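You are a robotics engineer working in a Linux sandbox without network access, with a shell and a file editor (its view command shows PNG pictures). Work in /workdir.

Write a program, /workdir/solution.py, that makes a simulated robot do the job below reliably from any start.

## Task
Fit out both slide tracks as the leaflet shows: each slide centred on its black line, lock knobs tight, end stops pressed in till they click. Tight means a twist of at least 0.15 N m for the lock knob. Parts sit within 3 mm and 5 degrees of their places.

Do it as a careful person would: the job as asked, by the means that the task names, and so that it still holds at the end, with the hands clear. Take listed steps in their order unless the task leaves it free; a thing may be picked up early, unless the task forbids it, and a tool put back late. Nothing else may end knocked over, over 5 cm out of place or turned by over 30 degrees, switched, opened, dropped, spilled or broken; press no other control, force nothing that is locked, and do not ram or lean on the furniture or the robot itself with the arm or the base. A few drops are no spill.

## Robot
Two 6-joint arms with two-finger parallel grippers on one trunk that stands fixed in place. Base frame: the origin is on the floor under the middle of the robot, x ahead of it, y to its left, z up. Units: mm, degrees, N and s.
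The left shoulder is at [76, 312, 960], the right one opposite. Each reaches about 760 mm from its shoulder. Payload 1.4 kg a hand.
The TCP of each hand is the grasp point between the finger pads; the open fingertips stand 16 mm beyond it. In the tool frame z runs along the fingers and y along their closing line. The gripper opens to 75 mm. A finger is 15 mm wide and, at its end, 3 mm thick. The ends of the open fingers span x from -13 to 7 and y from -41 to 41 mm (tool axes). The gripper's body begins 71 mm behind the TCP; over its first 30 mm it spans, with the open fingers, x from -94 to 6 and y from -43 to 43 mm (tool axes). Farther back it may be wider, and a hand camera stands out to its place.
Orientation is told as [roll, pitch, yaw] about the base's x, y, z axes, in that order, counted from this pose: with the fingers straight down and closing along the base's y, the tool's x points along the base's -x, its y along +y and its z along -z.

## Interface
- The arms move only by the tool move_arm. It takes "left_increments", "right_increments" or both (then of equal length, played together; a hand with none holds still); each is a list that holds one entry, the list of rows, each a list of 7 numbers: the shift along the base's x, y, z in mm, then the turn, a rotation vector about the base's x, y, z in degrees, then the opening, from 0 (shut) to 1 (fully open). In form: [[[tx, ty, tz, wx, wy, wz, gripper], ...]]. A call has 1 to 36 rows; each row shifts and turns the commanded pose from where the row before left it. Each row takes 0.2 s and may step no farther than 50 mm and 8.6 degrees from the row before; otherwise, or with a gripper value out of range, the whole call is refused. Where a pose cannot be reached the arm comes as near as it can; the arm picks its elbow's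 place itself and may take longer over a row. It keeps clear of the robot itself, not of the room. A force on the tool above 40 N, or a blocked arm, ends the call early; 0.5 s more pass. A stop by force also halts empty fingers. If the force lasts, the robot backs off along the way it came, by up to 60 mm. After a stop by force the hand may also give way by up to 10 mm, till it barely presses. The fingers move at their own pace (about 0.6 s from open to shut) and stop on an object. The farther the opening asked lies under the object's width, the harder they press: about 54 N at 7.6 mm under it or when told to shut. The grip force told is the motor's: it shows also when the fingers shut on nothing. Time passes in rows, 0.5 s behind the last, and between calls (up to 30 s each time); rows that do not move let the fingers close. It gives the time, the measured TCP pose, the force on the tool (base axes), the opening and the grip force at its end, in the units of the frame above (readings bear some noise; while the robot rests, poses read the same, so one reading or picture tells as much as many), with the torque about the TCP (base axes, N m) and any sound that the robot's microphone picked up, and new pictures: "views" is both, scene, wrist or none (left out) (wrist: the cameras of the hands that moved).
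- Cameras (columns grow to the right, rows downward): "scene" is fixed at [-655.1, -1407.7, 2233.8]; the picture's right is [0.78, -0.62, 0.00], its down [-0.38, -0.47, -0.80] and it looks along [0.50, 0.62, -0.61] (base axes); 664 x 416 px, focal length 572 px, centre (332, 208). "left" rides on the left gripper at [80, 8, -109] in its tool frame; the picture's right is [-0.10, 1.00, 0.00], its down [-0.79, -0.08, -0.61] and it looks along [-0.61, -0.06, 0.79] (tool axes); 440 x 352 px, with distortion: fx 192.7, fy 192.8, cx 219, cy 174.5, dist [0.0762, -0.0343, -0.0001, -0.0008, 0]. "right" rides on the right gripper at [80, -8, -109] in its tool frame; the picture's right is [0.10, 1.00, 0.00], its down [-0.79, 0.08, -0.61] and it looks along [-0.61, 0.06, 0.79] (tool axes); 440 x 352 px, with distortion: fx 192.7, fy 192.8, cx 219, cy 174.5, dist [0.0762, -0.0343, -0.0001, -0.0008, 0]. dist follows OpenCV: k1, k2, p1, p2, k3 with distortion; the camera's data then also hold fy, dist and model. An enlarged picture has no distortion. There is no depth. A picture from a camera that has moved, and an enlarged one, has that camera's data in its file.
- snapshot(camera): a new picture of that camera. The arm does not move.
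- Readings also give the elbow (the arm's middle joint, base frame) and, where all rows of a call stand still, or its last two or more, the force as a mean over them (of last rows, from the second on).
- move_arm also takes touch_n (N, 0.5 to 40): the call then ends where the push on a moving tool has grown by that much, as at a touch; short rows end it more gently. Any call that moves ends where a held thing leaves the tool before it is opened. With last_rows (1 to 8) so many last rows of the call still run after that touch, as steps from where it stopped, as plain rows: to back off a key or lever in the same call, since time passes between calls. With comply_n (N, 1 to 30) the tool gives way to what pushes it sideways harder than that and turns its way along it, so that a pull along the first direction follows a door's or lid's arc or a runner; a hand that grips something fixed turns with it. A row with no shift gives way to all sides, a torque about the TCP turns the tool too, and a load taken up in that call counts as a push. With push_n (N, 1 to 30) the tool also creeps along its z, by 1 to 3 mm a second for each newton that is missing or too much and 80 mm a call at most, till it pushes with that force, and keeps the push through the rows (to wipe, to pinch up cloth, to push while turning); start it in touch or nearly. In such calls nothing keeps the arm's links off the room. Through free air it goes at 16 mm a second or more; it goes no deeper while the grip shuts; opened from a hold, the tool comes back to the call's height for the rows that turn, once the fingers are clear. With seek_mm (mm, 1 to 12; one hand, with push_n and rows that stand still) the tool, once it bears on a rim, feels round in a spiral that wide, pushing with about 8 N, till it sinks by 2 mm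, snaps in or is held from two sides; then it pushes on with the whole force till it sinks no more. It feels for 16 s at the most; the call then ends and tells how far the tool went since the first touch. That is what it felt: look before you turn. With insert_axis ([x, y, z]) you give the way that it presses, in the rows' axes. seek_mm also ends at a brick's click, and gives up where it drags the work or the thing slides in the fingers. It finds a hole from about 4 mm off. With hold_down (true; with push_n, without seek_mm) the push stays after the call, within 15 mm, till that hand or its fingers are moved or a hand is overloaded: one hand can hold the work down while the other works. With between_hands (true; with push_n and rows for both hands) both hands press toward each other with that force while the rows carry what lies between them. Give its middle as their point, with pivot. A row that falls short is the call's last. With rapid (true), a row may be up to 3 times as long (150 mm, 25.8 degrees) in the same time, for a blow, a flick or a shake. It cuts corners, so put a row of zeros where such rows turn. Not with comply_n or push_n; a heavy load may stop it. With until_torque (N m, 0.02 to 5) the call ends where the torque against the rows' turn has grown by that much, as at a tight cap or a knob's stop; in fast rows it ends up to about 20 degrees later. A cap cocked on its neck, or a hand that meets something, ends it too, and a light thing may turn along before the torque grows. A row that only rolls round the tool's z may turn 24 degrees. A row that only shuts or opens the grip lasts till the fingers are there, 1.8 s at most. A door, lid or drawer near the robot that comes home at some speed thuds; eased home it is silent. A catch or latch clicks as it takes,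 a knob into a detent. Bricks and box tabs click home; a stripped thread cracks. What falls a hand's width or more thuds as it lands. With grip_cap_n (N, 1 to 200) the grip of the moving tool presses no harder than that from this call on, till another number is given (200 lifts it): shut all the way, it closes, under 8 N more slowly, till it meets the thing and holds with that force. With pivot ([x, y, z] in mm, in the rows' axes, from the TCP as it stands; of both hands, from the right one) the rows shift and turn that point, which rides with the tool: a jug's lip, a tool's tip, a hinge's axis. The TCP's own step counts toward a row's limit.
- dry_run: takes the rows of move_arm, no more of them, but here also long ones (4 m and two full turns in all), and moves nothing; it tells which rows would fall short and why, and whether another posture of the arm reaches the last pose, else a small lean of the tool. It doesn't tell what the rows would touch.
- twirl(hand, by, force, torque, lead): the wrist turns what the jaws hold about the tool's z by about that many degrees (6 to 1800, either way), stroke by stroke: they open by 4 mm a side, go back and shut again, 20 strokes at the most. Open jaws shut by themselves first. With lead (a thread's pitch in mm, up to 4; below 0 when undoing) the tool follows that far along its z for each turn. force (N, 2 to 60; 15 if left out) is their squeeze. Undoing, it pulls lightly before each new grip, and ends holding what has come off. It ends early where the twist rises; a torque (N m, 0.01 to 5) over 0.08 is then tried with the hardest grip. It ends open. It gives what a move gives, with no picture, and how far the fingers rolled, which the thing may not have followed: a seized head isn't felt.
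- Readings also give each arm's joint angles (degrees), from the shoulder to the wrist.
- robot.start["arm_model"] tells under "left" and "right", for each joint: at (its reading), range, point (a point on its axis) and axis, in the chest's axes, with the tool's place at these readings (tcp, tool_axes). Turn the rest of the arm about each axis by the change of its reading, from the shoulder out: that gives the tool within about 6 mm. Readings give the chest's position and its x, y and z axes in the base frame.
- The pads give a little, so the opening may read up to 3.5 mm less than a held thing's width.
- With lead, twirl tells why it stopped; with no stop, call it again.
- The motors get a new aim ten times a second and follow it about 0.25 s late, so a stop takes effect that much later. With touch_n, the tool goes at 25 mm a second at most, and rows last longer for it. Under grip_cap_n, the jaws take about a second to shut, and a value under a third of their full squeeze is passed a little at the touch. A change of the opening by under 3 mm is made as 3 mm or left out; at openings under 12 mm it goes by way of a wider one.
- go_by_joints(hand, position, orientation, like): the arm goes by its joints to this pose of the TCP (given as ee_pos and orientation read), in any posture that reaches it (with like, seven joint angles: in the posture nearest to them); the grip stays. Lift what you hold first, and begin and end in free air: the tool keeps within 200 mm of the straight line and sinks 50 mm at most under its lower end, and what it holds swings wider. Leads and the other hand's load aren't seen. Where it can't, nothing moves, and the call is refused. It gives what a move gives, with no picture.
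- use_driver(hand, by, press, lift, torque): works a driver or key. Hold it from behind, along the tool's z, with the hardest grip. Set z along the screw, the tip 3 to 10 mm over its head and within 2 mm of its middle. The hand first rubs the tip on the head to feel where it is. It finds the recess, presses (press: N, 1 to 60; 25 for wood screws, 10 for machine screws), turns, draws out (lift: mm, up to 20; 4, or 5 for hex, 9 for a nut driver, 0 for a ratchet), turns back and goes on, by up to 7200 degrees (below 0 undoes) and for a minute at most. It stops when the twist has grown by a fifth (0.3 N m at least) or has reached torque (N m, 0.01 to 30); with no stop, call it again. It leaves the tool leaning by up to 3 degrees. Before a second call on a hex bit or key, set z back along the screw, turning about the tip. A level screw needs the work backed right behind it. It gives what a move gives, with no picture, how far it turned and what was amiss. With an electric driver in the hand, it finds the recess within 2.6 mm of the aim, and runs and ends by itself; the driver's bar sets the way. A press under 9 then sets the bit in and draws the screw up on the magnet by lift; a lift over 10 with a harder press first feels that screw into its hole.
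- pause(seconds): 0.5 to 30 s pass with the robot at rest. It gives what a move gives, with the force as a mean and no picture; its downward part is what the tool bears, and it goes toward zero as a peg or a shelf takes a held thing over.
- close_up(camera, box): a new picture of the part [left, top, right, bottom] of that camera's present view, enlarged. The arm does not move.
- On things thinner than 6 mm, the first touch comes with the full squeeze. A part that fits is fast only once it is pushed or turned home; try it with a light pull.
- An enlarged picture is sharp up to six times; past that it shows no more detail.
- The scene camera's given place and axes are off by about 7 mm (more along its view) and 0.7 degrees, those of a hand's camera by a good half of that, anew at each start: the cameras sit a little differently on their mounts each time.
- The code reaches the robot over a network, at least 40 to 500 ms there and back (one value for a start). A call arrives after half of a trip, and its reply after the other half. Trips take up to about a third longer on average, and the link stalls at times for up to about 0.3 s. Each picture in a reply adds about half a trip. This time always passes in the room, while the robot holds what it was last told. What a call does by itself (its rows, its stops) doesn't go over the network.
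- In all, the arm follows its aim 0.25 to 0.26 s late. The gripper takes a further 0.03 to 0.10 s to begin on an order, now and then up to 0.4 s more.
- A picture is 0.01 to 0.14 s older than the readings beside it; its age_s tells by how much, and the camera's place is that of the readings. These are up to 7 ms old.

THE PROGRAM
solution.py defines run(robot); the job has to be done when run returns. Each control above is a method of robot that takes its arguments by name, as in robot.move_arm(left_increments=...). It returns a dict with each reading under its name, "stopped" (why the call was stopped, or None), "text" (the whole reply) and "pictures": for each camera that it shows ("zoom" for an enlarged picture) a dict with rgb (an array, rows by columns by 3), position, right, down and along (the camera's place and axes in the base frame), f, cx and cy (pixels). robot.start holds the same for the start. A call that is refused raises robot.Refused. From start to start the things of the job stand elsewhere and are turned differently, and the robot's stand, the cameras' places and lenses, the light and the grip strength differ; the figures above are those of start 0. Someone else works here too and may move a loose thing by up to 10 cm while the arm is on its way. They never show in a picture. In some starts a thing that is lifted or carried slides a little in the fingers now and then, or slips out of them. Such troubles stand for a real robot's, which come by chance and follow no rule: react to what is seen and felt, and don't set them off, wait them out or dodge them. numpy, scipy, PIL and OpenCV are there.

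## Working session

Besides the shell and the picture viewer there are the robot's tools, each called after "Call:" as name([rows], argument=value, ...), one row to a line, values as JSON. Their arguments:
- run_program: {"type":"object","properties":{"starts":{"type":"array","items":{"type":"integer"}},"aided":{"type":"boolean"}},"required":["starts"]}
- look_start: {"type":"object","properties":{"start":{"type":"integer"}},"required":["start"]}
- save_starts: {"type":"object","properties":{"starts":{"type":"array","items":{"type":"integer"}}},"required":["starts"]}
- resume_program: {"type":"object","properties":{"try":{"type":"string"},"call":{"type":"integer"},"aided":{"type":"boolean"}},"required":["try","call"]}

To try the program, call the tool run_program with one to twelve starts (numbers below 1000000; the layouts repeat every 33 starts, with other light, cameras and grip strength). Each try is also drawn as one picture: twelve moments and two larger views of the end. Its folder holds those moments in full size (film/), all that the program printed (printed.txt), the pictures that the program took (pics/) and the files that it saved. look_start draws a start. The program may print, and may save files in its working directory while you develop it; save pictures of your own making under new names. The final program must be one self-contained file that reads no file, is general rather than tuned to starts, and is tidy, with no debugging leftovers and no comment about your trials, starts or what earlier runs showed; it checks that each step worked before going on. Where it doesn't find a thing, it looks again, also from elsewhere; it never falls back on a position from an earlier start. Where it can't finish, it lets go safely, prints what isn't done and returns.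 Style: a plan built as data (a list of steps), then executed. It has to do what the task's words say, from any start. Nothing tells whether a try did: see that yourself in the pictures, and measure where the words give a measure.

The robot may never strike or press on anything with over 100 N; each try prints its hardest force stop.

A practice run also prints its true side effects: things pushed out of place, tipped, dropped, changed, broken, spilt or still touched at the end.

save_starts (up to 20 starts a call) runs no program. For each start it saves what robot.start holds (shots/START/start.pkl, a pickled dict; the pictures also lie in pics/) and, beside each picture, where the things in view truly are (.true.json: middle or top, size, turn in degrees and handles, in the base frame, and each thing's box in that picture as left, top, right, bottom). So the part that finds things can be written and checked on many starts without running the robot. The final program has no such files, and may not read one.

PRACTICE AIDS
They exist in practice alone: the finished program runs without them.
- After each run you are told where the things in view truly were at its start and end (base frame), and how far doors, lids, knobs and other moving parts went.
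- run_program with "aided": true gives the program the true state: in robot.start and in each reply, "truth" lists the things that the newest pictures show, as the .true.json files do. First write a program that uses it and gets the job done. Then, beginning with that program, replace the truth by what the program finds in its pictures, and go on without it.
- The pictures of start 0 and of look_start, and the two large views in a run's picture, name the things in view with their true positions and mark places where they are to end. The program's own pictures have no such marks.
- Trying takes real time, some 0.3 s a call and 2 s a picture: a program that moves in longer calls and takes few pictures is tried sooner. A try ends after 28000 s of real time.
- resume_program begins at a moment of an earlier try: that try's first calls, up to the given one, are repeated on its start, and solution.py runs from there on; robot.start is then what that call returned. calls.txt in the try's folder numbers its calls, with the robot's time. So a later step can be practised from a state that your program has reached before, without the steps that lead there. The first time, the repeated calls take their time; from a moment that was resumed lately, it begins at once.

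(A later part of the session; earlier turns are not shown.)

```bash
cd /workdir; cat src/e_bench.py
```

```text
# ---------------------------------------------------------------- the kinds of part

def resting(shape, frame):
    """The pose, turned like the frame, in which the shape lies on the plane z = 0 with its middle over the origin."""
    middle = apply(frame, shape.middle)
    return pose([-middle[0], -middle[1], -apply(frame, shape.corners)[:, 2].min()]) @ frame


@dataclass(eq=False)
class Kind:
    """Period: the turn about z that leaves it the same. A hold is (closing axis, width, point, greatest lean, cost)."""
    name: str
    shape: Shape
    colour: str
    count: int
    period: int
    holds: list
    tilts: tuple = (0,)

    def __post_init__(self):
        """Lists the grips (the tool in the part's axes) at which the shut fingers touch nothing but the hold."""
        across = {"x": turn(2, -90), "y": pose(), "z": turn(0, 90)}
        grips = [(pose(point) @ across[closing] @ turn(1, lean) @ turn(2, flip) @ TOOL_DOWN @ pose(-PAD), width, cost)
                 for closing, width, point, limit, cost in self.holds for flip in (0, 180)
                 for lean in np.arange(-180, 180, 7.5) if abs(lean) <= limit]
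        grips = [(grip, width, cost) for grip, width, cost in grips if not any(
            self.shape.contains(apply(grip, PAD_POINTS + Y * side * (width / 2 + 1))).any() for side in SIDES)]
        self.grips, self.widths, self.costs = (np.array(column) for column in zip(*grips))

    def rests(self, tumbled):
        if not tumbled:
            return [resting(self.shape, turn(1, tilt)) for tilt in self.tilts]
        tips = [turn(0, 90), turn(0, -90), turn(1, 90), turn(1, -90), turn(0, 180)]
        return [resting(self.shape, tip) for tip in (tips[-1:] if self.shape is KNOB else tips)]


SLIDE_HOLDS = [("x", 32, (0, 0, 14.5), 180, 0.3), ("y", 34, (0, 0, 12), 180, 0)]
EYE_HOLDS = SLIDE_HOLDS + [("x", 28, (0, 0, 32), 60, 0.8), ("y", 10, (0, 0, 33), 60, 1.0)]
STOP_HOLDS = [("x", 24, (0, 0, 16), 180, 0), ("x", 24, (0, 0, 21.5), 15, 0.3), ("x", 24, (0, 0, 23.5), 60, 0.8),
              ("y", 34, (0, 0, 15), 180, 0)]
END_STOP = Kind("end stop", STOP, "yellow", 4, 180, STOP_HOLDS)
SNAP_SLIDE = Kind("snap slide", SNAP, "pale", 2, 180, SLIDE_HOLDS)
HINGE_CAR = Kind("hinge car", CAR, "pale", 2, 360, [("x", 62, (0, 0, 14.5), 180, 0.6), ("y", 34, (-3, 0, 12), 180, 0)])
RED_EYE = Kind("red eye slide", EYE, "red", 1, 180, EYE_HOLDS)
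GREEN_EYE = Kind("green eye slide", EYE, "green", 1, 180, EYE_HOLDS)
KNOB_HOLDS = [("y", 25.6, (0, 0, 0), 180, 0), ("y", 12, (0, 0, -17), 180, 1.5), ("y", 12, (0, 0, -25), 180, 2.5),
              ("z", 42, (0, 0, -14), 180, 1.5)]
LOCK_KNOB = Kind("lock knob", KNOB, "black", 2, 15, KNOB_HOLDS, tilts=(90, 72, 106))
KINDS = [END_STOP, SNAP_SLIDE, HINGE_CAR, RED_EYE, GREEN_EYE, LOCK_KNOB]


@dataclass(eq=False)
class Part:
    """Track: the x of the track that it has been put on, if any."""
    kind: Kind
    frame: np.ndarray
    track: float = None

    @property
    def middle(self):
        return apply(self.frame, self.kind.shape.middle)


def floor_at(point):
    return 0.0 if (np.abs(point[:2]) < BOARD_HALF).all() else BENCH


def squared_up(kind, frame):
    """A fitted pose without what is only noise: a slight tilt, or a knob's turn about its own axis."""
    rotation = frame[:3, :3]
    if kind is LOCK_KNOB:
        if abs(rotation[2, 2]) > 0.97:
            return pose(frame[:3, 3], turn(1, 0 if rotation[2, 2] > 0 else 180)[:3, :3])
        level = unit(np.cross(Z, rotation[:, 2]))
        return pose(frame[:3, 3], np.column_stack([np.cross(level, rotation[:, 2]), level, rotation[:, 2]]))
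    up = rotation[:, np.abs(rotation[2]).argmax()]
    if abs(up[2]) < math.cos(math.radians(4)):
        return frame
    middle = apply(frame, kind.shape.middle)
    return pose(middle, turn_between(up * np.sign(up[2]), Z) @ rotation) @ pose(-kind.shape.middle)


# ---------------------------------------------------------------- the bench as far as it is known

FIRST_LOOKS = [(-20, 5, 85, 80, 0, -20), (-42, 5, 85, 80, 0, -20), (5, 10, 80, 80, 0, 0), (-30, 0, 85, 70, 0, 0)]
TUCKED = np.array([45.0, -10, 110, 70, 0, 0])
BENCH_CELLS = np.array([(x, y, BENCH + 15) for x in range(-220, 300, 40) for y in range(-490, 460, 40)], float)


def mirrored(arm, joints):
    """A posture of the left arm, for either arm."""
    return np.multiply(joints, [arm.side, 1, 1, 1, arm.side, arm.side]).astype(float)


class Bench:
    def __init__(self, robot):
        self.arms = [Arm(robot, "right"), Arm(robot, "left")]
        self.busy = None
        self.parts = []
        self.leaflet, self.leaflet_merit = (LEAFLET_ANYWHERE, pose([226, 0, BENCH])), 0.0
        self.deck = None
        self.random = np.random.default_rng(0)

    def placed(self, without=()):
        """The parts that lie on the bench."""
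        without = [*without, *(arm.load for arm in self.arms)]
        return [(part.kind.shape, part.frame) for part in self.parts if part not in without]

    def terrain(self, without=()):
        return Terrain([(BOARD, pose()), (FURNITURE, pose()), self.leaflet, (ROBOT_DECK, self.deck)] + self.placed(without))

    def covers(self, arm, without=(), near=None):
        """The parts that may hide something from the camera, in its axes."""
        if arm.load:
            arm.load.frame = arm.tool @ arm.held
        others = [part for part in self.parts if part not in without and (near is None or norm(part.middle - near) < 130)]
        return [(part.kind.shape, inv(arm.camera) @ part.frame) for part in others]

    # Getting about.

    def lifted(self, arm, joints, level):
        """The posture with the tool raised to a level, leaning or drawn in only as far as it must be."""
        tool = arm.frames(joints)[-1]
        rise = level - tool[2, 3]
        if rise < 5:
            return joints
        outward = unit((tool[:3, 3] - arm.base[:3, 3]) * [1, 1, 0])
        choices = arm.solve(np.array([
            pose(tool[:3, 3] + rise * (Z - inward * outward), rot(np.cross(outward, Z) * lean) @ tool[:3, :3])
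            for inward in (0, 0.3, 0.7) for lean in (0, 5, 10, 17, 25, 35)]))
        return choices[np.isfinite(arm.strain(choices)).argmax()]

    def travel(self, arm, goal, margin=12):
        """Moves an arm to a posture, over everything in its way."""
        self.give_way_to(arm)
        arm.get_in_step()
        terrain = self.terrain()
        load = apply(arm.held, arm.load.kind.shape.corners) if arm.load else None
        gap = max(arm.gap, arm.opening)

        def room(start, end, sideways):
            postures = np.linspace(start, end, int(np.abs(end - start).max() / 1.2) + 2)
            return arm.headroom(terrain, postures, gap, load, sideways).min()

        heights = [arm.frames(joints)[-1][2, 3] for joints in (arm.joints, goal)]
        levels = [min(heights)] + [max(heights) + rise for rise in (0, 25, 50, 80, 120, 170)]
        for tuck, level in itertools.product((False, True), levels):
            up, over = self.lifted(arm, arm.joints, level), self.lifted(arm, goal, level)
            way = [up] + [np.r_[end[0], TUCKED[1:5], end[5]] for end in (up, over) if tuck] + [over]
            if np.isfinite(way).all() and all(room(a, b, margin) > margin for a, b in zip(way, way[1:])) and all(
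                    room(end, top, 0) >= min(room(end, end, 0), 0) - 1 for end, top in ((arm.joints, up), (goal, over))):
                break
        else:
            raise Trouble(f"the {arm.hand} arm has no free way")
        path = [joints for joints in way if joints is not arm.joints and joints is not goal] + [goal]
        if not arm.drive(path, pace=30 if arm.load else 45):
            raise Trouble(f"the {arm.hand} arm was stopped on its way: {arm.reply['stopped'] or 'out of reach'}")

    def give_way_to(self, arm):
        """Parks the other arm, if it was the last to work."""
        if self.busy not in (None, arm):
            self.travel(self.busy, mirrored(self.busy, TUCKED))
        self.busy = arm

    def outlooks(self, arm, lowest, margin):
        """Many different postures above the bench from which the hand's camera can look."""
        joints = self.random.uniform((-75, -10, 45, 135, -22, -85), (75, 60, 120, 185, 22, 85), (6000, 6))
        joints[:, 3] -= joints[:, 1] + joints[:, 2]
        heights = arm.frames(joints)[-1][:, 2, 3]
        joints = joints[(arm.strain(joints) < 1) & (heights > lowest) & (heights < lowest + 110)]
        return joints[arm.headroom(self.terrain(), joints, 0, margin=margin) > margin]

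    def in_sight(self, arm, joints, points, farthest):
        """Which points the camera has before it, beside the shut fingers, in each of these postures."""
        seen = apply(inv(arm.frames(joints)[-1] @ arm.mount), points)
        u, v = (seen[..., :2] / np.maximum(seen[..., 2:], 1)).transpose(2, 0, 1)
        beside = v < -0.2 + 0.9 * np.minimum(np.abs(u), 0.6)
        return beside & (np.abs(u) < 0.95) & (v > -0.82) & (norm(seen, axis=-1) < farthest)

    # Finding the board, and with it the arms' errors.

    def find_board(self, arm):
        """Seeks the board with nothing known of the arm but its readings, and makes the board the origin."""
        for posture in FIRST_LOOKS:
            arm.get_in_step()
            arm.drive([mirrored(arm, posture)])
            if not arm.find_fingers():
                continue
            arm.grip(0)
            view, fits = arm.picture(), []
            for x, y, yaw in itertools.product((380, 470, 560), range(-240, 241, 80), (-7, 0, 7)):
                guess = inv(arm.camera) @ pose([x, y, 750], rot(Z * yaw))
                swing, score = view.best_swing(BOARD, guess, 28)
                fits.append(Fit(swing @ guess, score))
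            fits = [fit_shape([view], BOARD, fit.frame, spread(25, 4), (10, 8, 6, 4, 3, 2))
                    for fit in sorted(fits, key=lambda fit: -fit.score)[:6]]
            fit = self.fit_board([view], max(fits, key=lambda fit: fit.merit).frame, spread(12, 3), True)
            if fit.score > 0.6 and fit.count > 600:
                board = arm.camera @ fit.frame
                self.deck = inv(pose(board[:3, 3], rot(Z * heading(board[:3, 0]))))
                arm.base = self.deck @ SHOULDER[arm.hand]
                self.note(arm, fit)
                return view, fit
        raise Trouble(f"the {arm.hand} hand's camera does not find the board")

    def fit_board(self, views, guess, covariance, search, covers=()):
        """The board's pose in the camera; a search also starts from poses scattered about the guess."""
        if not search:
            return fit_shape(views, BOARD, guess, covariance, (6, 4, 2, 2), covers=covers)
        starts = [guess] + [nudged(guess, step) for step in self.random.multivariate_normal(np.zeros(6), covariance, 24)]
        swings = [views[0].best_swing(BOARD, start, 24, covers) + (start,) for start in starts]
        fits = [fit_shape(views, BOARD, swing @ start, 4 * covariance, (8, 6, 4, 3, 2), guess, covers)
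                for swing, _, start in sorted(swings, key=lambda item: -item[1])[:4]]
        return max(fits, key=lambda fit: fit.merit)

    def note(self, arm, fit):
        """Takes a fit of the board as the arm's present place, and learns from it."""
        arm.sightings.append((arm.joints, inv(fit.frame), carried(fit.frame, inv(fit.information + inv(spread(30, 10))))))
        arm.learn()
        expected = inv(arm.camera)
        prior = inv(carried(inv(expected), 2 * POSE_NOISE))
        step = np.linalg.solve(fit.information + prior, fit.information @ offset(expected, fit.frame))
        arm.mend = inv(nudged(pose(), step))

    def see_board(self, arm, views, covers=()):
        """Fits the board in pictures just taken and corrects the arm by it. None where it does not show well."""
        guess = inv(arm.camera)
        covariance = carried(arm.camera, 2 * arm.doubt())
        covers = self.covers(arm) + list(covers)
        fit = self.fit_board(views, guess, 4 * covariance, len(arm.sightings) < 5, covers)
        if fit.score < 0.62:
            fit = max(fit, self.fit_board(views, guess, 9 * covariance, True, covers), key=lambda fit: fit.merit)
        if fit.score < 0.52 or fit.count < 150:
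            return None
        self.note(arm, fit)
        return fit

    def calibrate(self, arm):
        """Looks at the board from postures as unlike as possible, which tells the arm's errors."""
        for other in self.arms:
            if other is not arm and not other.sightings:
                other.get_in_step()
                other.drive([mirrored(other, TUCKED)])
        self.give_way_to(arm)
        view, fit = self.find_board(arm)
        seen, visited = [(arm.joints, view, fit)], [arm.joints]
        for _ in range(14):
            lowest, margin = (170, 50) if len(seen) < 3 else (85, 26)
            joints = self.outlooks(arm, lowest, margin)
            shares = self.in_sight(arm, joints, BOARD.points[::12], 470).mean(1)
            joints = joints[shares >= min(0.55, 0.8 * shares.max())]
            novelty = norm((joints[:, None] - visited) * [1.5, 1, 1, 1, 1, 0.5], axis=2).min(1)
            self.travel(arm, joints[novelty.argmax()], margin=margin - 10)
            view = arm.picture()
            visited.append(arm.joints)
            fit = self.see_board(arm, [view])
            if fit:
                seen.append((arm.joints, view, fit))
                self.see_leaflet(arm, view)
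            if len(seen) == 8:
                break
        if len(seen) < 5:
            raise Trouble(f"the {arm.hand} hand's camera sees the board too seldom")
        for index, (joints, view, fit) in enumerate(seen):
            again = self.fit_board([view], inv(arm.frames(joints, arm.errors)[-1] @ arm.mount), spread(5, 1), False)
            if again.merit > fit.merit:
                arm.sightings[index] = (joints, inv(again.frame), arm.sightings[index][2])
        arm.learn()

    def see_leaflet(self, arm, view):
        """Keeps the best fit so far of the leaflet, which stands close behind the board."""
        back = inv(arm.camera)
        if view.shows(apply(back @ pose([226, 0, BENCH]), LEAFLET_FACE.points)).mean() < 0.4:
            return
        guesses = [back @ pose([x, y, BENCH], rot(Z * yaw))
                   for x, y, yaw in itertools.product((205, 225, 245), range(-60, 61, 15), (-5, 0, 5))]
        for guess in sorted(guesses, key=lambda guess: -view.best_swing(LEAFLET_FACE, guess, 1)[1])[:4]:
            fit = fit_shape([view], LEAFLET_FACE, guess, spread((15, 15, 1), (0.3, 0.3, 4)), (6, 4, 2))
            if fit.score > 0.55 and fit.merit > self.leaflet_merit:
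                self.leaflet, self.leaflet_merit = (LEAFLET, arm.camera @ fit.frame), fit.merit

    # Finding the parts.

    def missing(self):
        return [kind for kind in KINDS if sum(part.kind is kind for part in self.parts) < kind.count]

    def match(self, arm, view, kind, guesses, reach, without=(), sink=2.0):
        """The best fit of a part near these poses, each shifted level by up to reach mm. Its frame is the board's."""
        camera, shape = arm.camera, kind.shape
        near = apply(guesses[0], shape.middle)
        covers = self.covers(arm, without, near)
        covers += [(thing, inv(camera) @ frame) for thing, frame in [(FURNITURE, pose()), (BOARD, pose()), self.leaflet]]
        starts = []
        for guess in guesses:
            ray = apply(guess, shape.middle) - camera[:3, 3]
            swing, score = view.best_swing(shape, inv(camera) @ guess, reach * view.f / norm(ray), covers)
            swung = (camera @ swing @ inv(camera))[:3, :3] @ ray
            level = swung * ray[2] / swung[2] if swung[2] < -0.2 * norm(ray) else swung
            starts.append((score, pose(level - ray) @ guess))
        best = Fit(guesses[0])
        for _, start in sorted(starts, key=lambda item: -item[0])[:4]:
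            covariance = spread((8, 8, sink), (5, 5, 12) if kind is LOCK_KNOB else (0.5, 0.5, 12), start[:3, :3].T)
            fit = fit_shape([view], shape, inv(camera) @ start, covariance, covers=covers)
            mask = view.silhouette([(shape, fit.frame)]) & ~view.silhouette(view.covers)
            if fit.count > 40 and fit.merit > best.merit and view.colour_share(mask, kind.colour) > 0.5:
                best = Fit(camera @ fit.frame, fit.score, fit.count, fit.information)
        return best

    def oddities(self, arm, view):
        """Places on the bench where a picture has edges that nothing known explains, the clearest first."""
        back = inv(arm.camera)
        known = [(shape, back @ frame) for shape, frame in self.placed() + [(FURNITURE, pose()), self.leaflet]]
        explained = view.silhouette(known + view.covers)
        rim = np.concatenate([np.linspace((x, -640, BENCH), (x, BENCH_HIGH[1], BENCH), 600) for x in (BENCH_LOW[0], BENCH_HIGH[0])]
                             + [np.linspace((BENCH_LOW[0], BENCH_HIGH[1], BENCH), (*BENCH_HIGH, BENCH), 300)])
        rim = apply(back, rim)
        lines = np.vstack([view.outline(BOARD, back)[1], view.project(rim[view.shows(rim)])]).round().astype(int)
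        explained[lines[:, 1], lines[:, 0]] = 1
        explained = cv2.dilate(explained, np.ones((5, 5), np.uint8))
        clear = np.clip((view.slope / view.grain - 3) / 5, 0, 1).astype(np.float32) * (1 - explained)
        axes = [np.arange(low, high, 4.0) for low, high in zip(BENCH_LOW, BENCH_HIGH)]
        cells = np.stack(np.meshgrid(*axes, [BENCH + 16], indexing="ij"), -1)[:, :, 0]
        seen = apply(back, cells.reshape(-1, 3)).reshape(cells.shape)
        top = cv2.remap(clear, view.project(seen).astype(np.float32), None, cv2.INTER_LINEAR)
        top = cv2.GaussianBlur(top * (norm(seen, axis=2) < 560) * (seen[..., 2] > 30), (0, 0), 3.2)
        peaks = (top == cv2.dilate(top, np.ones((13, 13), np.uint8))) & (top > 0.14)
        return cells[peaks][np.argsort(-top[peaks])]

    def identify(self, arm, place, tumbled):
        """Takes a close look at a place and enters the missing part that lies there, if any."""
        view = arm.close_up(place, 55)
        around = view.silhouette([(Shape([plain(box(-16, 16, -16, 16, -12, 12))]), inv(arm.camera) @ pose(place))])
        fits = {}
        for kind in self.missing():
            if view.colour_share(around, kind.colour) > 0.08:
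                rests = kind.rests(False) + (kind.rests(True) if tumbled else [])
                guesses = [pose([*place[:2], floor_at(place)]) @ turn(2, yaw) @ rest
                           for rest in rests for yaw in range(0, 180 if kind.period == 180 else 360, 15)]
                fits[kind] = self.match(arm, view, kind, guesses, 24)
        kind = max(fits, key=lambda kind: fits[kind].merit, default=None)
        if kind and fits[kind].score > 0.56 and fits[kind].count > 80:
            part = Part(kind, squared_up(kind, fits[kind].frame))
            if all(norm(part.middle - other.middle) > 24 for other in self.parts):
                self.parts.append(part)
                return part
        return None

    def scan(self, arm, tumbled=False, near=None):
        """Enters the missing parts that a wide picture from here shows; tumbled ones may also lie on the board."""
        view = arm.picture()
        self.see_board(arm, [view])
        places, tried = [place for place in self.oddities(arm, view) if tumbled or floor_at(place * 1.1) == BENCH], []
        if near is not None:
            places.sort(key=lambda place: norm(place - near))
        for place in places[:12]:
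            taken = [part.middle for part in self.parts] + tried
            if self.missing() and all(norm((place - other)[:2]) > 28 for other in taken):
                if not self.identify(arm, place, tumbled):
                    tried.append(place)
        return view.shows(apply(inv(arm.camera), BENCH_CELLS))

    def survey(self, arm, tumbled=False, looks=4):
        """Looks over the arm's side of the bench till nothing is missing."""
        unseen = (BENCH_CELLS[:, 1] * arm.side > -60) & (self.terrain().height(BENCH_CELLS) < 20)
        for _ in range(looks):
            if not self.missing() or unseen.sum() < 4:
                return
            joints = self.outlooks(arm, 130, 20)
            sights = self.in_sight(arm, joints, BENCH_CELLS, 450)
            best = (sights & unseen).sum(1).argmax()
            self.give_way_to(arm)
            arm.opening = 0.0
            self.travel(arm, joints[best])
            unseen &= ~(self.scan(arm, tumbled) & sights[best])
```

```bash
cd /workdir; cat src/f_plan.py src/g_hands.py
```

```text
# ---------------------------------------------------------------- choosing the hand, the grip and the stages

HOVER, JAW_ROOM, STAGE_COST = 45.0, 14.0, 3.5


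@dataclass
class Carry:
    """One pick and place. Pick and grip are the tool in the part's axes before and after the jaws have shut."""
    arm: Arm
    pick: np.ndarray
    opening: float
    grip: np.ndarray
    width: float
    target: np.ndarray
    final: bool


def swivelled(frame, grips, degrees):
    """The grips turned about the vertical through their pads, on a part with this pose."""
    pads = np.tile(np.eye(4), (len(grips), 1, 1))
    pads[:, :3, 3] = apply(frame @ grips, PAD)
    return inv(frame) @ pads @ turn(2, degrees) @ inv(pads) @ frame @ grips


def ways_to_pick(part):
    """Variants of all grips as (picks, openings, grips, added costs).

    A knob can be taken at any roll about its axis; a skewed pick turns the part as the jaws shut; a tight one
    reaches less deep and opens less wide.
    """
    kind, rolls, skews = part.kind, (0,), (0, -12, 12, -24, 24, -36, 36, -48, 48)
    if kind is LOCK_KNOB:
        rolls, skews = (range(0, 360, 15), (0,)) if abs(part.frame[2, 2]) > 0.9 else ((0, -15, 15, -30, 30), skews)
    for roll, skew, tight in itertools.product(rolls, skews, (0, 1)):
        grips = kind.grips @ pose(-3 * tight * Z)
        slant = math.radians(abs(skew))
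        openings = kind.widths / math.cos(slant) + 15 * math.tan(slant) + JAW_ROOM - 6 * tight
        fits = (openings < OPEN + 3) & ((kind.widths < 13) | (abs(skew) < 30))
        costs = np.where(fits, abs(skew) / 6 + 1.5 * tight + abs(roll) / 30 * (len(skews) > 1), np.inf)
        yield swivelled(part.frame, turn(2, roll) @ grips, skew), np.minimum(openings, OPEN), grips, costs


def effort(arm, terrain, frames, grips, gaps):
    """For each pose of a part and each grip, the cost of working there from above; infinite where it cannot be done."""
    costs = np.full((len(frames), len(grips)), np.inf)
    downward = -frames[:, 2, :3] @ grips[:, :3, 2].T
    i, k = np.nonzero(downward > 0.45)
    tools = frames[i] @ grips[k]
    joints = arm.solve(tools)
    cost = arm.strain(joints) + arm.strain(arm.solve(pose(Z * HOVER) @ tools)) / 3 + 2 * (1 - downward[i, k])
    i, k, joints, cost = (array[np.isfinite(cost)] for array in (i, k, joints, cost))
    if len(cost):
        close, wide = (arm.headroom(terrain, joints, np.broadcast_to(gaps, len(grips))[k], margin=margin) for margin in (2, 7))
        costs[i, k] = cost + np.interp(close, (-4, -1, 1.5), (6, 0.5, 0), left=np.inf) + 0.8 * (wide < close - 3)
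    return costs


def stages(terrain, kind, tumbled, count):
    """Poses in which a part can be put down for a while, at free places spread over the bench."""
    spots = np.array([(x, y, floor_at((x, y))) for x in range(-200, 300, 20) for y in range(-470, 430, 20)])
    radius = int(norm((kind.shape.corners - kind.shape.middle)[:, :2], axis=1).max()) + 14
    on_edge = (np.abs(spots[:, :2]) > BOARD_HALF - radius + 8).any(1) & (spots[:, 2] == 0)
    before_track = (spots[:, 2] == 0) & (spots[:, 1] < 0)
    spots = spots[(terrain.height(spots, radius) <= spots[:, 2]) & ~on_edge & ~before_track]
    chosen = [norm(spots - (-150, 0, 0), axis=1).argmin()]
    while len(chosen) < count:
        distances = norm(spots[:, None] - spots[chosen], axis=2).min(1)
        chosen.append((distances / (1 + norm(spots - (-120, 0, 0), axis=1) / 250)).argmax())
    rests = kind.rests(False)[:1] + (kind.rests(True)[:4] if tumbled and kind is not LOCK_KNOB else [])
    return np.array([pose(spot) @ turn(2, yaw) @ rest
                     for spot in spots[chosen] for rest in rests for yaw in range(0, 360, 30 if tumbled else 20)])


def plan_carry(bench, part, goals, shunned=()):
    """The first carry of the cheapest way to one of the goals. Shunned: (arm, tool) picks that have failed."""
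    kind, terrain, cleared = part.kind, bench.terrain(), bench.terrain([part])

    def table(frames):
        gaps = np.minimum(kind.widths + JAW_ROOM, OPEN)
        return np.hstack([effort(arm, cleared, frames, kind.grips, gaps) + kind.costs / 2 for arm in bench.arms])

    picks, openings, grips, costs = (np.array(column) for column in zip(*ways_to_pick(part)))
    here = np.hstack([effort(arm, terrain, part.frame[None], np.vstack(picks), openings.ravel()).reshape(costs.shape)
                      + costs + kind.costs / 2 for arm in bench.arms])
    here += np.repeat([0.0 if arm is bench.busy else 0.5 for arm in bench.arms], len(kind.grips))
    for arm, tool in shunned:
        alike = norm((part.frame @ picks - tool)[..., :3, :3], axis=(2, 3)) < 0.4
        here += 3 * np.hstack([alike & (other is arm) for other in bench.arms])
    if not np.isfinite(here).any():
        raise Trouble(f"the {kind.name} is out of reach")
    targets, onward = goals, table(goals)
    if (here.min(0) + onward.min(0)).min() > STAGE_COST + 1:
        tumbled = kind is not LOCK_KNOB and part.frame[2, 2] < 0.9
        frames = stages(cleared, kind, tumbled, 14 if tumbled else 26)
        staged, direct = table(frames), onward
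        for _ in range(4):
            rest_of_way = (staged + onward.min(0)).min(1, keepdims=True)
            onward = np.vstack([direct, staged + STAGE_COST + rest_of_way])
        targets = np.concatenate([goals, frames])
    totals = here.min(0) + onward + norm(targets[:, :3, 3] - part.middle, axis=1)[:, None] / 2000
    target, choice = np.unravel_index(totals.argmin(), totals.shape)
    if not np.isfinite(totals[target, choice]):
        raise Trouble(f"no grip takes the {kind.name} to its place")
    arm, index = divmod(choice, len(kind.grips))
    way = here[:, choice].argmin(), index
    return Carry(bench.arms[arm], picks[way], openings[way], grips[way], kind.widths[index], targets[target],
                 target < len(goals))


# ---------------------------------------------------------------- picking up, carrying and putting down

class Replan(Trouble):
    """Things are not as the plan took them to be, but they have been seen anew."""


def reach_of(kind):
    return norm(kind.shape.corners - kind.shape.middle, axis=1).max()


class Hands(Bench):
    def see_all(self, arm, point):
        """Corrects the arm by the board, seen wide and enlarged about a point. Gives the enlarged view."""
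        views = [arm.picture(), arm.close_up(point, 50)]
        self.see_board(arm, views)
        return views[1]

    def locate(self, arm, part, view=None, reach=10):
        """Finds a lying part again near where it was. If it is not there, it is no longer known."""
        kind, view = part.kind, view or arm.close_up(part.middle, reach_of(part.kind) + 18)
        fit = self.match(arm, view, kind, [part.frame], reach, [part])
        if fit.score < 0.72:
            level = pose(part.middle * [1, 1, 0] + Z * floor_at(part.middle))
            guesses = [level @ turn(2, yaw) @ rest for rest in kind.rests(False) for yaw in range(0, 360, 15)]
            fit = max(fit, self.match(arm, view, kind, guesses, 22, [part]), key=lambda fit: fit.merit)
        if fit.score < 0.5:
            return False
        reverse = kind.period == 180 and fit.frame[:3, 0] @ part.frame[:3, 0] < 0
        part.frame = squared_up(kind, fit.frame) @ turn(2, 180 * reverse)
        return True

    def lose(self, arm, part):
        """Forgets a part and seeks it again, first from where the hand is."""
        near = part.middle
        self.parts.remove(part)
        self.scan(arm, True, near)
        for searcher in sorted(self.arms, key=lambda other: other is not arm):
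            self.survey(searcher, True)
        raise Replan(f"the {part.kind.name} was not where it had been")

    def hover(self, arm, tool, height=HOVER):
        self.travel(arm, arm.solve(pose(Z * height) @ tool))

    def withdraw(self, arm, height=HOVER):
        """Raises the tool from the work."""
        arm.drive([self.lifted(arm, arm.joints, arm.tool[2, 3] + rise) for rise in (12, height)], pace=20, free=False)

    def see_load(self, arm, view=None):
        """Finds how the held part sits in the fingers."""
        kind, back = arm.load.kind, inv(arm.mount)
        view = view or arm.close_up(apply(arm.tool @ arm.held, kind.shape.middle), reach_of(kind) + 14)

        def fitted(held, shift, angle):
            covariance = carried(inv(held) @ pose(PAD), spread((shift, 0.5, shift), (angle / 4, angle, angle / 4)))
            return fit_shape([view], kind.shape, back @ held, covariance)

        fit = fitted(arm.held, 2.5, 3)
        if fit.score < 0.66:
            starts = [pose(PAD) @ turn(1, tilt) @ turn(2, skew) @ pose(shift * X - PAD) @ arm.held
                      for tilt in range(-60, 61, 10) for skew in (0, -15, 15) for shift in (0, -6, 6)]
            swings = sorted(((*view.best_swing(kind.shape, back @ start, 20), start) for start in starts), key=lambda s: -s[1])
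            slipped = max((fitted(arm.mount @ swing @ back @ start, 5, 12) for swing, _, start in swings[:5]),
                          key=lambda fit: fit.merit)
            if slipped.score > fit.score + 0.12 and slipped.merit > fit.merit:
                fit = slipped
        if fit.score < 0.45:
            return False
        arm.held = arm.mount @ fit.frame
        return True

    def pick(self, part, carry):
        """Takes a part and lifts it."""
        arm, before = carry.arm, part.frame
        self.give_way_to(arm)
        arm.opening = carry.opening
        self.hover(arm, part.frame @ carry.pick)
        if not self.locate(arm, part):
            self.lose(arm, part)
        tool = part.frame @ carry.pick
        change = difference(before @ carry.pick, tool)
        if norm(change[:3]) > 9 or norm(change[3:]) > 9 or not np.isfinite(arm.solve(tool)).all():
            raise Replan(f"the {part.kind.name} lies otherwise than it seemed to")
        arm.glide(pose(Z * 22) @ tool)
        arm.settle(tool, 1.3, tries=4)
        arm.grip(0)
        if not carry.width - 5 < arm.gap < carry.width + 6:
            arm.grip(carry.opening)
            self.withdraw(arm)
            raise Trouble(f"the fingers did not shut on the {part.kind.name}")
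        arm.load, arm.held = part, inv(carry.grip)
        arm.held[[0, 2], 3] += (apply(inv(arm.tool) @ tool, PAD) - PAD)[[0, 2]]
        self.withdraw(arm)
        self.check_load(arm)
        self.see_load(arm)

    def check_load(self, arm):
        if arm.gap < 4:
            part, arm.load = arm.load, None
            part.frame = arm.tool @ arm.held
            self.lose(arm, part)

    def bring_over(self, arm, target, on_board):
        """Brings the load over a pose and looks at both. Gives the tool's pose that puts it there."""
        self.hover(arm, target @ inv(arm.held), 30)
        self.check_load(arm)
        self.see_load(arm, self.see_all(arm, apply(target, Z * 25)) if on_board else None)
        return target @ inv(arm.held)

    def let_go(self, arm, opening):
        part, arm.load = arm.load, None
        part.frame = squared_up(part.kind, arm.tool @ arm.held)
        arm.grip(opening)
        self.withdraw(arm)
        return part

    def put_down(self, carry):
        """Stands the load at the carry's target, lets go and looks where it is."""
        arm, on_board = carry.arm, floor_at(carry.target[:3, 3]) == 0
        tool = self.bring_over(arm, carry.target, on_board)
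        arm.settle(pose(Z * 5) @ tool, (0.9, 0.9, 1.5) if carry.final else 3, tries=4)
        arm.glide(pose(-Z) @ tool, pace=4, free=False)
        part = self.let_go(arm, carry.width + JAW_ROOM)
        if not self.locate(arm, part, self.see_all(arm, part.middle) if on_board else None):
            self.lose(arm, part)

    def fetch(self, part, target):
        """Picks a part in a grip with which it can be put at the target, by way of stages if need be."""
        goals = target @ turn(2, np.arange(0, 360, part.kind.period))
        for _ in range(8):
            carry = plan_carry(self, part, goals)
            self.pick(part, carry)
            if carry.final:
                return carry
            self.put_down(carry)
        raise Trouble(f"the {part.kind.name} does not come to lie so that it can be taken")
```

```bash
cd /workdir; cat src/h_fit.py exp/dev.py exp/s2.py tmp/ed.py tmp/sh.sh
```

```text
# ---------------------------------------------------------------- putting the parts on the tracks

CAGE_ROOM, CAGE_LEVEL, SET_BACK = 8.0, 15.0, 16.0
CAGES = np.array([pose(Z * (CAGE_LEVEL + 7 * math.cos(math.radians(lean)) + 6 * abs(math.sin(math.radians(lean)))))
                  @ turn(2, -90) @ turn(1, lean) @ turn(2, flip) @ TOOL_DOWN @ pose(-PAD)
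                  for lean in np.arange(-60, 61, 7.5) for flip in (0, 180)])


def on_track(x, y):
    """The pose of a slide or stop on a track; a hinge car then has its ears toward the lettering."""
    return pose([x, y, 0]) @ turn(2, -90)


def length_of(kind):
    return float(np.ptp(kind.shape.corners[:, 0]))


class Fitter(Hands):
    def plan_push(self, part, x, y):
        """The arm, the cage and the end of the first stretch of a slide's cheapest way along the track."""
        start, terrain = part.frame[1, 3], self.terrain([part])
        stations = np.linspace(start, y, int(abs(y - start) / 20) + 2)
        frames = np.array([on_track(x, station) for station in stations])
        costs = np.hstack([effort(arm, terrain, frames, CAGES, length_of(part.kind) + CAGE_ROOM) for arm in self.arms])
        rest = np.zeros(len(stations))
        for first in range(len(stations) - 2, -1, -1):
            ways = np.maximum.accumulate(costs[first:])[1:] + 2 + rest[first + 1:, None]
            rest[first] = ways.min()
        if not np.isfinite(rest[0]):
            raise Trouble(f"the {part.kind.name} cannot be reached on its track")
        ways += np.repeat([0.0 if arm is self.busy else 0.7 for arm in self.arms], len(CAGES))
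        last, choice = np.unravel_index(ways.argmin(), ways.shape)
        return self.arms[choice // len(CAGES)], CAGES[choice % len(CAGES)], stations[last + 1]

    def look_at(self, arm, part):
        if not self.locate(arm, part, self.see_all(arm, part.middle)):
            self.withdraw(arm)
            if not self.locate(arm, part, self.see_all(arm, part.middle), reach=20):
                self.lose(arm, part)

    def push(self, part, x, y):
        """Moves a slide along a track toward y between loosely open jaws, as far as one arm does well."""
        arm, cage, end = self.plan_push(part, x, y)
        length = length_of(part.kind)
        self.give_way_to(arm)
        arm.opening = length + CAGE_ROOM
        self.hover(arm, on_track(x, part.frame[1, 3]) @ cage, 36)
        self.look_at(arm, part)
        at = part.frame[1, 3]
        arm.glide(pose(Z * 14) @ on_track(x, at) @ cage)
        arm.settle(on_track(x, at) @ cage, (2, 2, 1.2), tries=4)
        for _ in range(5):
            lead = math.copysign((arm.gap - length) / 2, end - at)
            while abs(end - at) > 1e-6:
                stride = 24 if at - length / 2 < 5 - TRACK_END else 70
                at += float(np.clip(end - at, -stride, stride))
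                goal = on_track(x, at + lead) @ cage
                if abs(end - at) < 1e-6 and end == y:
                    goal = pose(-Y * np.sign(lead)) @ goal if abs(at + lead - apply(arm.tool, PAD)[1]) > 12 else goal
                arm.glide(goal, pace=stride / 4, free=False)
                if abs(difference(arm.tool, goal)[1]) > 7:
                    end = at = apply(arm.tool, PAD)[1] - lead
            part.frame = on_track(x, apply(arm.tool, PAD)[1] - lead)
            self.look_at(arm, part)
            at = part.frame[1, 3]
            if end != y or abs(at - y) < 1.0:
                break
        arm.grip(arm.opening + 5)
        self.withdraw(arm)

    def fit_slide(self, kind, x, y):
        start = on_track(x, -TRACK_END - SET_BACK - length_of(kind) / 2)
        part = min((p for p in self.parts if p.kind is kind and p.track is None), key=lambda p: norm(p.middle - start[:3, 3]))
        self.put_down(self.fetch(part, start))
        for _ in range(4):
            if abs(part.frame[1, 3] - y) < 1.2:
                break
            self.push(part, x, y)
        part.track = x
        return part


# ======================= development wrapper =======================
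import pickle, time, os, functools, traceback, sys
np.set_printoptions(precision=2, suppress=True, linewidth=220)
_LOG = open('dev.txt', 'w'); _T0 = time.time(); _DEPTH = [0]
def L(*a):
    print(f'{_REC.n:4d} ' + ' ' * _DEPTH[0], *a, file=_LOG, flush=True)
class Rec:
    def __init__(s): s.n = 0; s.robot = None
    def attach(s, robot):
        s.robot = robot; s.start = robot.start; s.Refused = robot.Refused; s.f = open('calls.pkl', 'wb'); s.truth = robot.start.get('truth')
        s.dump('start', {}, robot.start); return s
    def dump(s, name, kw, rep):
        r = dict(rep)
        if 'pictures' in r: r['pictures'] = {k: {**p, 'rgb': cv2.imencode('.png', np.ascontiguousarray(p['rgb']), [cv2.IMWRITE_PNG_COMPRESSION, 1])[1]} for k, p in r['pictures'].items()}
        pickle.dump((s.n, name, kw, r), s.f); s.f.flush()
    def __getattr__(s, name):
        fn = getattr(s.robot, name)
        def call(**kw):
            try: rep = fn(**kw)
            except s.Refused as e:
                L('REFUSED', name, e); raise
            s.n += 1; s.dump(name, kw, rep); s.truth = rep.get('truth', s.truth)
            odd = {k: v for k, v in rep.items() if 'of its own' not in k and not k.startswith(('left_', 'right_', 'chest', 'left joints', 'right joints')) and k not in ('text', 'time_s', 'pictures', 'truth') and v is not None}
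            if odd: L('>>', name, odd)
            return rep
        return call
_REC = Rec()
def _s(v):
    if isinstance(v, Fit): return f'Fit({v.score:.2f},{v.count},{_s(v.frame)})'
    if isinstance(v, Part): return f'<{v.kind.name} {_s(v.frame)}>'
    if isinstance(v, Kind): return v.name
    if isinstance(v, Arm): return v.hand
    if isinstance(v, np.ndarray):
        if v.shape == (4, 4): return f'{v[:3, 3].round(1)}{rotvec(v).round(1)}'
        return str(v.round(1)) if v.size <= 8 else f'arr{v.shape}'
    if isinstance(v, (list, tuple)): return '(' + ','.join(_s(x) for x in v[:4]) + (f',..{len(v)}' if len(v) > 4 else '') + ')'
    if isinstance(v, float): return f'{v:.2f}'
    if isinstance(v, (int, str, bool, np.bool_)) or v is None: return str(v)
    return type(v).__name__
def trace(cls, name, enter=False, post=None, args=True):
    fn = getattr(cls, name)
    @functools.wraps(fn)
    def w(self, *a, **k):
        head = name + (' ' + ' '.join(_s(x) for x in a) + ''.join(f' {n}={_s(x)}' for n, x in k.items()) if args else '')
        if enter: L(head + ' {', f'[real {time.time() - _T0:.0f}]')
        _DEPTH[0] += 1
        try: r = fn(self, *a, **k)
        except Exception as e:
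            _DEPTH[0] -= 1; L(name, 'RAISED', repr(e)); raise
        _DEPTH[0] -= 1
        L('}' if enter else head, '->', _s(r), post(self, r, *a, **k) if post else '')
        return r
    setattr(cls, name, w)
def _drive(s, r, path, *a, **k):
    return f"{s.hand[0]} t{s.reply['time_s']} n{len(path)} q{s.joints.round(0)} dq{s.joints - path[-1]} dp{(s.tool[:3, 3] - s.frames(path[-1])[-1][:3, 3]).round(1)} at{s.tool[:3, 3].round(1)} F{s.reply[s.hand + '_contact_force']} gap{s.gap}"
trace(Arm, 'drive', post=_drive, args=False)
trace(Arm, 'grip', post=lambda s, r, *a, **k: f"gap {s.gap} force {s.reply[s.hand + '_finger_force']} at{s.tool[:3, 3].round(1)}")
trace(Arm, 'find_fingers', post=lambda s, r: offset(s.told_mount, s.mount))
trace(Bench, 'note', post=lambda s, r, arm, fit: f'mend at tool {difference(inv(arm.mend) @ arm.tool, arm.tool)}')
trace(Bench, 'see_leaflet', args=False, post=lambda s, r, *a: f'{s.leaflet_merit:.2f} {_s(s.leaflet[1])}')
trace(Bench, 'calibrate', True, post=lambda s, r, arm: f'{arm.errors} deck {_s(inv(s.deck))}')
trace(Bench, 'match', args=False, post=lambda s, r, arm, view, kind, *a, **k: kind.name)
trace(Bench, 'identify'); trace(Bench, 'survey', True)
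trace(Hands, 'pick', True); trace(Hands, 'put_down', True); trace(Hands, 'locate', post=lambda s, r, arm, part, *a, **k: _s(part) + _truth(s, part))
trace(Hands, 'see_load', post=lambda s, r, arm, *a: _s(arm.held) + ' -> ' + _s(arm.tool @ arm.held) + _truth(s, Part(arm.load.kind, arm.tool @ arm.held)))
trace(Hands, 'lose'); trace(Arm, 'settle', args=False)
_plan = plan_carry
def plan_carry(b, part, *a, **k):
    t = time.time(); c = _plan(b, part, *a, **k)
    L('PLAN', _s(part), c.arm.hand, 'w', c.width, 'o', round(c.opening), 'lean', _lean(part.frame @ c.pick), '>', _lean(c.target @ c.grip), 'to', _s(c.target), c.final, f'{time.time() - t:.1f}s')
    return c
def _lean(t): return round(math.degrees(math.acos(np.clip(-t[2, 2], -1, 1))))
_fs = fit_shape
def fit_shape(views, shape, *a, **k):
    f = _fs(views, shape, *a, **k); _LAST[0] = f; return f
_LAST = [None]
_BC={0:(560,0),1:(560,-50),2:(510,100),3:(510,-100),4:(510,-100),8:(510,-100),16:(510,-100),5:(460,-150),6:(510,0),11:(510,0),7:(510,100),9:(510,100),10:(510,100),12:(460,-50),14:(460,100),15:(460,0),17:(460,0),19:(410,-200),13:(460,50),18:(510,-100)}
def _truth(b, part):
    s = f' last {_LAST[0].score:.2f}/{_LAST[0].count}'
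    if not _REC.truth: return s
    c = np.array([*_BC[int(os.getcwd().split('start')[-1]) % 33], 752])
    ts = [t for t in _REC.truth if t['name'] in part.kind.name]
    if not ts: return s
    t = min(ts, key=lambda t: norm(np.array(t['centre']) - c - part.middle))
    return s + f" TRUTH d{(part.middle - np.array(t['centre']) + c).round(1)} yaw {t['yaw']} tilt {t['tilt']}"
class _P(pickle.Pickler):
    def persistent_id(s, o):
        if o is _REC or isinstance(o, Rec): return '_REC'
        if isinstance(o, (Kind, Shape)): return next((n for n, v in globals().items() if v is o), None)
class _U(pickle.Unpickler):
    def persistent_load(s, n): return globals()[n]
    def find_class(s, m, n): return globals()[n] if n in globals() and isinstance(globals()[n], type) else super().find_class(m, n)
def _flat(o): return {k: v for k, v in o.__dict__.items()}
def save(b, note='', **extra):
    ix = lambda lst, o: next((i for i, x in enumerate(lst) if x is o), None)
    arms = [{**_flat(a), 'load': ix(b.parts, a.load), 'reply': {k: v for k, v in a.reply.items() if k != 'pictures'}} for a in b.arms]
    st = {**_flat(b), 'arms': arms, 'parts': [_flat(p) for p in b.parts], 'busy': ix(b.arms, b.busy)}
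    with open(f'state_{_REC.n}.pkl', 'wb') as f: _P(f).dump((st, extra))
    L('SAVED', note, f'[real {time.time() - _T0:.0f}]')
def restore(cls, run, n):
    st, extra = _U(open(f'/workdir/runs/{run}/state_{n}.pkl', 'rb')).load(); _REC.n = n
    b = cls.__new__(cls); b.__dict__.update(st); b.parts = [Part(**p) for p in st['parts']]; b.arms = []
    for d in st['arms']:
        a = Arm.__new__(Arm); a.__dict__.update(d); a.load = None if d['load'] is None else b.parts[d['load']]; b.arms.append(a)
    b.busy = None if st['busy'] is None else b.arms[st['busy']]
    return b, extra
trace(Fitter, 'push', True); trace(Fitter, 'plan_push', post=lambda s, r, *a: f'lean {_lean(r[1])}')
def run(robot):
    b=Fitter(_REC.attach(robot))
    try:
        for arm in b.arms:
            b.calibrate(arm); b.survey(arm)
        save(b,'surveyed '+str([k.name for k in b.missing()]))
        for kind,x,y in ((HINGE_CAR,-48,0),(SNAP_SLIDE,48,75)):
            b.fit_slide(kind,x,y); save(b,kind.name)
        part=min((p for p in b.parts if p.kind is END_STOP),key=lambda p:norm(p.middle-(48,128,0)))
        c=b.fetch(part,pose([48,128,0])@turn(2,-90)); b.bring_over(c.arm,c.target,True); save(b,'stop',target=c.target)
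    except Exception: L(traceback.format_exc())
    print('missing',[k.name for k in b.missing()],'real',round(time.time()-_T0))
def sub(f,a,b,cnt=1):
    f='/workdir/src/'+[n for n in __import__('os').listdir('/workdir/src') if n.startswith(f)][0] if len(f)==1 else f
    s=open(f).read(); assert s.count(a)>=1,(f,a); assert cnt==0 or s.count(a)==1,('many',f,a); open(f,'w').write(s.replace(a,b))
def between(f,a,b,new):
    f='/workdir/src/'+[n for n in __import__('os').listdir('/workdir/src') if n.startswith(f)][0] if len(f)==1 else f
    s=open(f).read(); i=s.index(a); j=s.index(b,i) if b else len(s); open(f,'w').write(s[:i]+new+s[j:])
#!/bin/bash
# sh.sh run from to [grep -v pattern]
awk -v a=${2:-0} -v b=${3:-99999} '{n=$1+0} /^ *[0-9]+ /{cur=n} cur>=a && cur<=b' /workdir/runs/$1/dev.txt | grep -Ev "${4:-NOTHING}|^ +~|^    [a-z]|File .*in w$|match ->" | sed -E 's/ +/ /g; s/\[ /[/g; s/ \]/]/g; s/ dq\[[^]]*\]//; s/-> None//; s/drive -> True/dr/; s/ n[0-9]+ q/ q/' | cut -c1-${W:-170}
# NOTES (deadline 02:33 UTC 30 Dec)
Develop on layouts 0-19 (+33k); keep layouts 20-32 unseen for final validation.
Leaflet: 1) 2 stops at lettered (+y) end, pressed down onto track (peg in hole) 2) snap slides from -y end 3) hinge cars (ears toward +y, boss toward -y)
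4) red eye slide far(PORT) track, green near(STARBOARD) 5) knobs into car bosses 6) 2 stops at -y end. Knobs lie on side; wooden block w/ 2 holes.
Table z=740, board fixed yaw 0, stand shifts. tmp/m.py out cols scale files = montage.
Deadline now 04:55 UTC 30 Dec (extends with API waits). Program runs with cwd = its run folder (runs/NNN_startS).
src/geom.py (FK/IK ok), src/vision.py (Shape/View/fit_shape edge fitter works). tmp/lib.py offline helpers (draw, mont, bundle), tmp/lg.py shots().
Unreachable rows reset the commanded pose -> check IK always. J4 limit 88 limits vertical tool when high.
Pose error = joint offsets + base shift(5-10mm)/tilt(1deg) + cam mount (+backlash .1deg); residual .7mm/.1deg.
Board frame (centre top, z=752): x+-95,y+-230,th12; tracks x=+-48 hw12 z7..12, taper from y141.5 to 150 (hw 9), web hw3 at nose; holes y+-128 r3.5; lines y=-75,0,75 hw2 x+-91; screws (+-83,+-218) r4
slides: L16(hinge31) w17 lips 0..6.2 (inner 6.5) slot to 12.8 (hw12.45) roof 18; snap stud r4 z22-25 cone r8; eye lug +-14x+-5 to z40 hole z29 r6.7; hinge ears x-29.2..-5.4 y4.6..9.5 z44 (hole x-17.5 z33.7 r3.5) boss x18.6 r7.6 z31.5 chamfer r4.3
stop: x+-12,y+-17, legs inner 12.6 to z12.3, roof 23 (round 2), peg below. knob: pin r3 z0-12, shank r6 ->28, head r12.8 ->42. block 32x90x16 holes +-29 at board+(70,330)
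=> slide standing on board can be pushed on rail.
```

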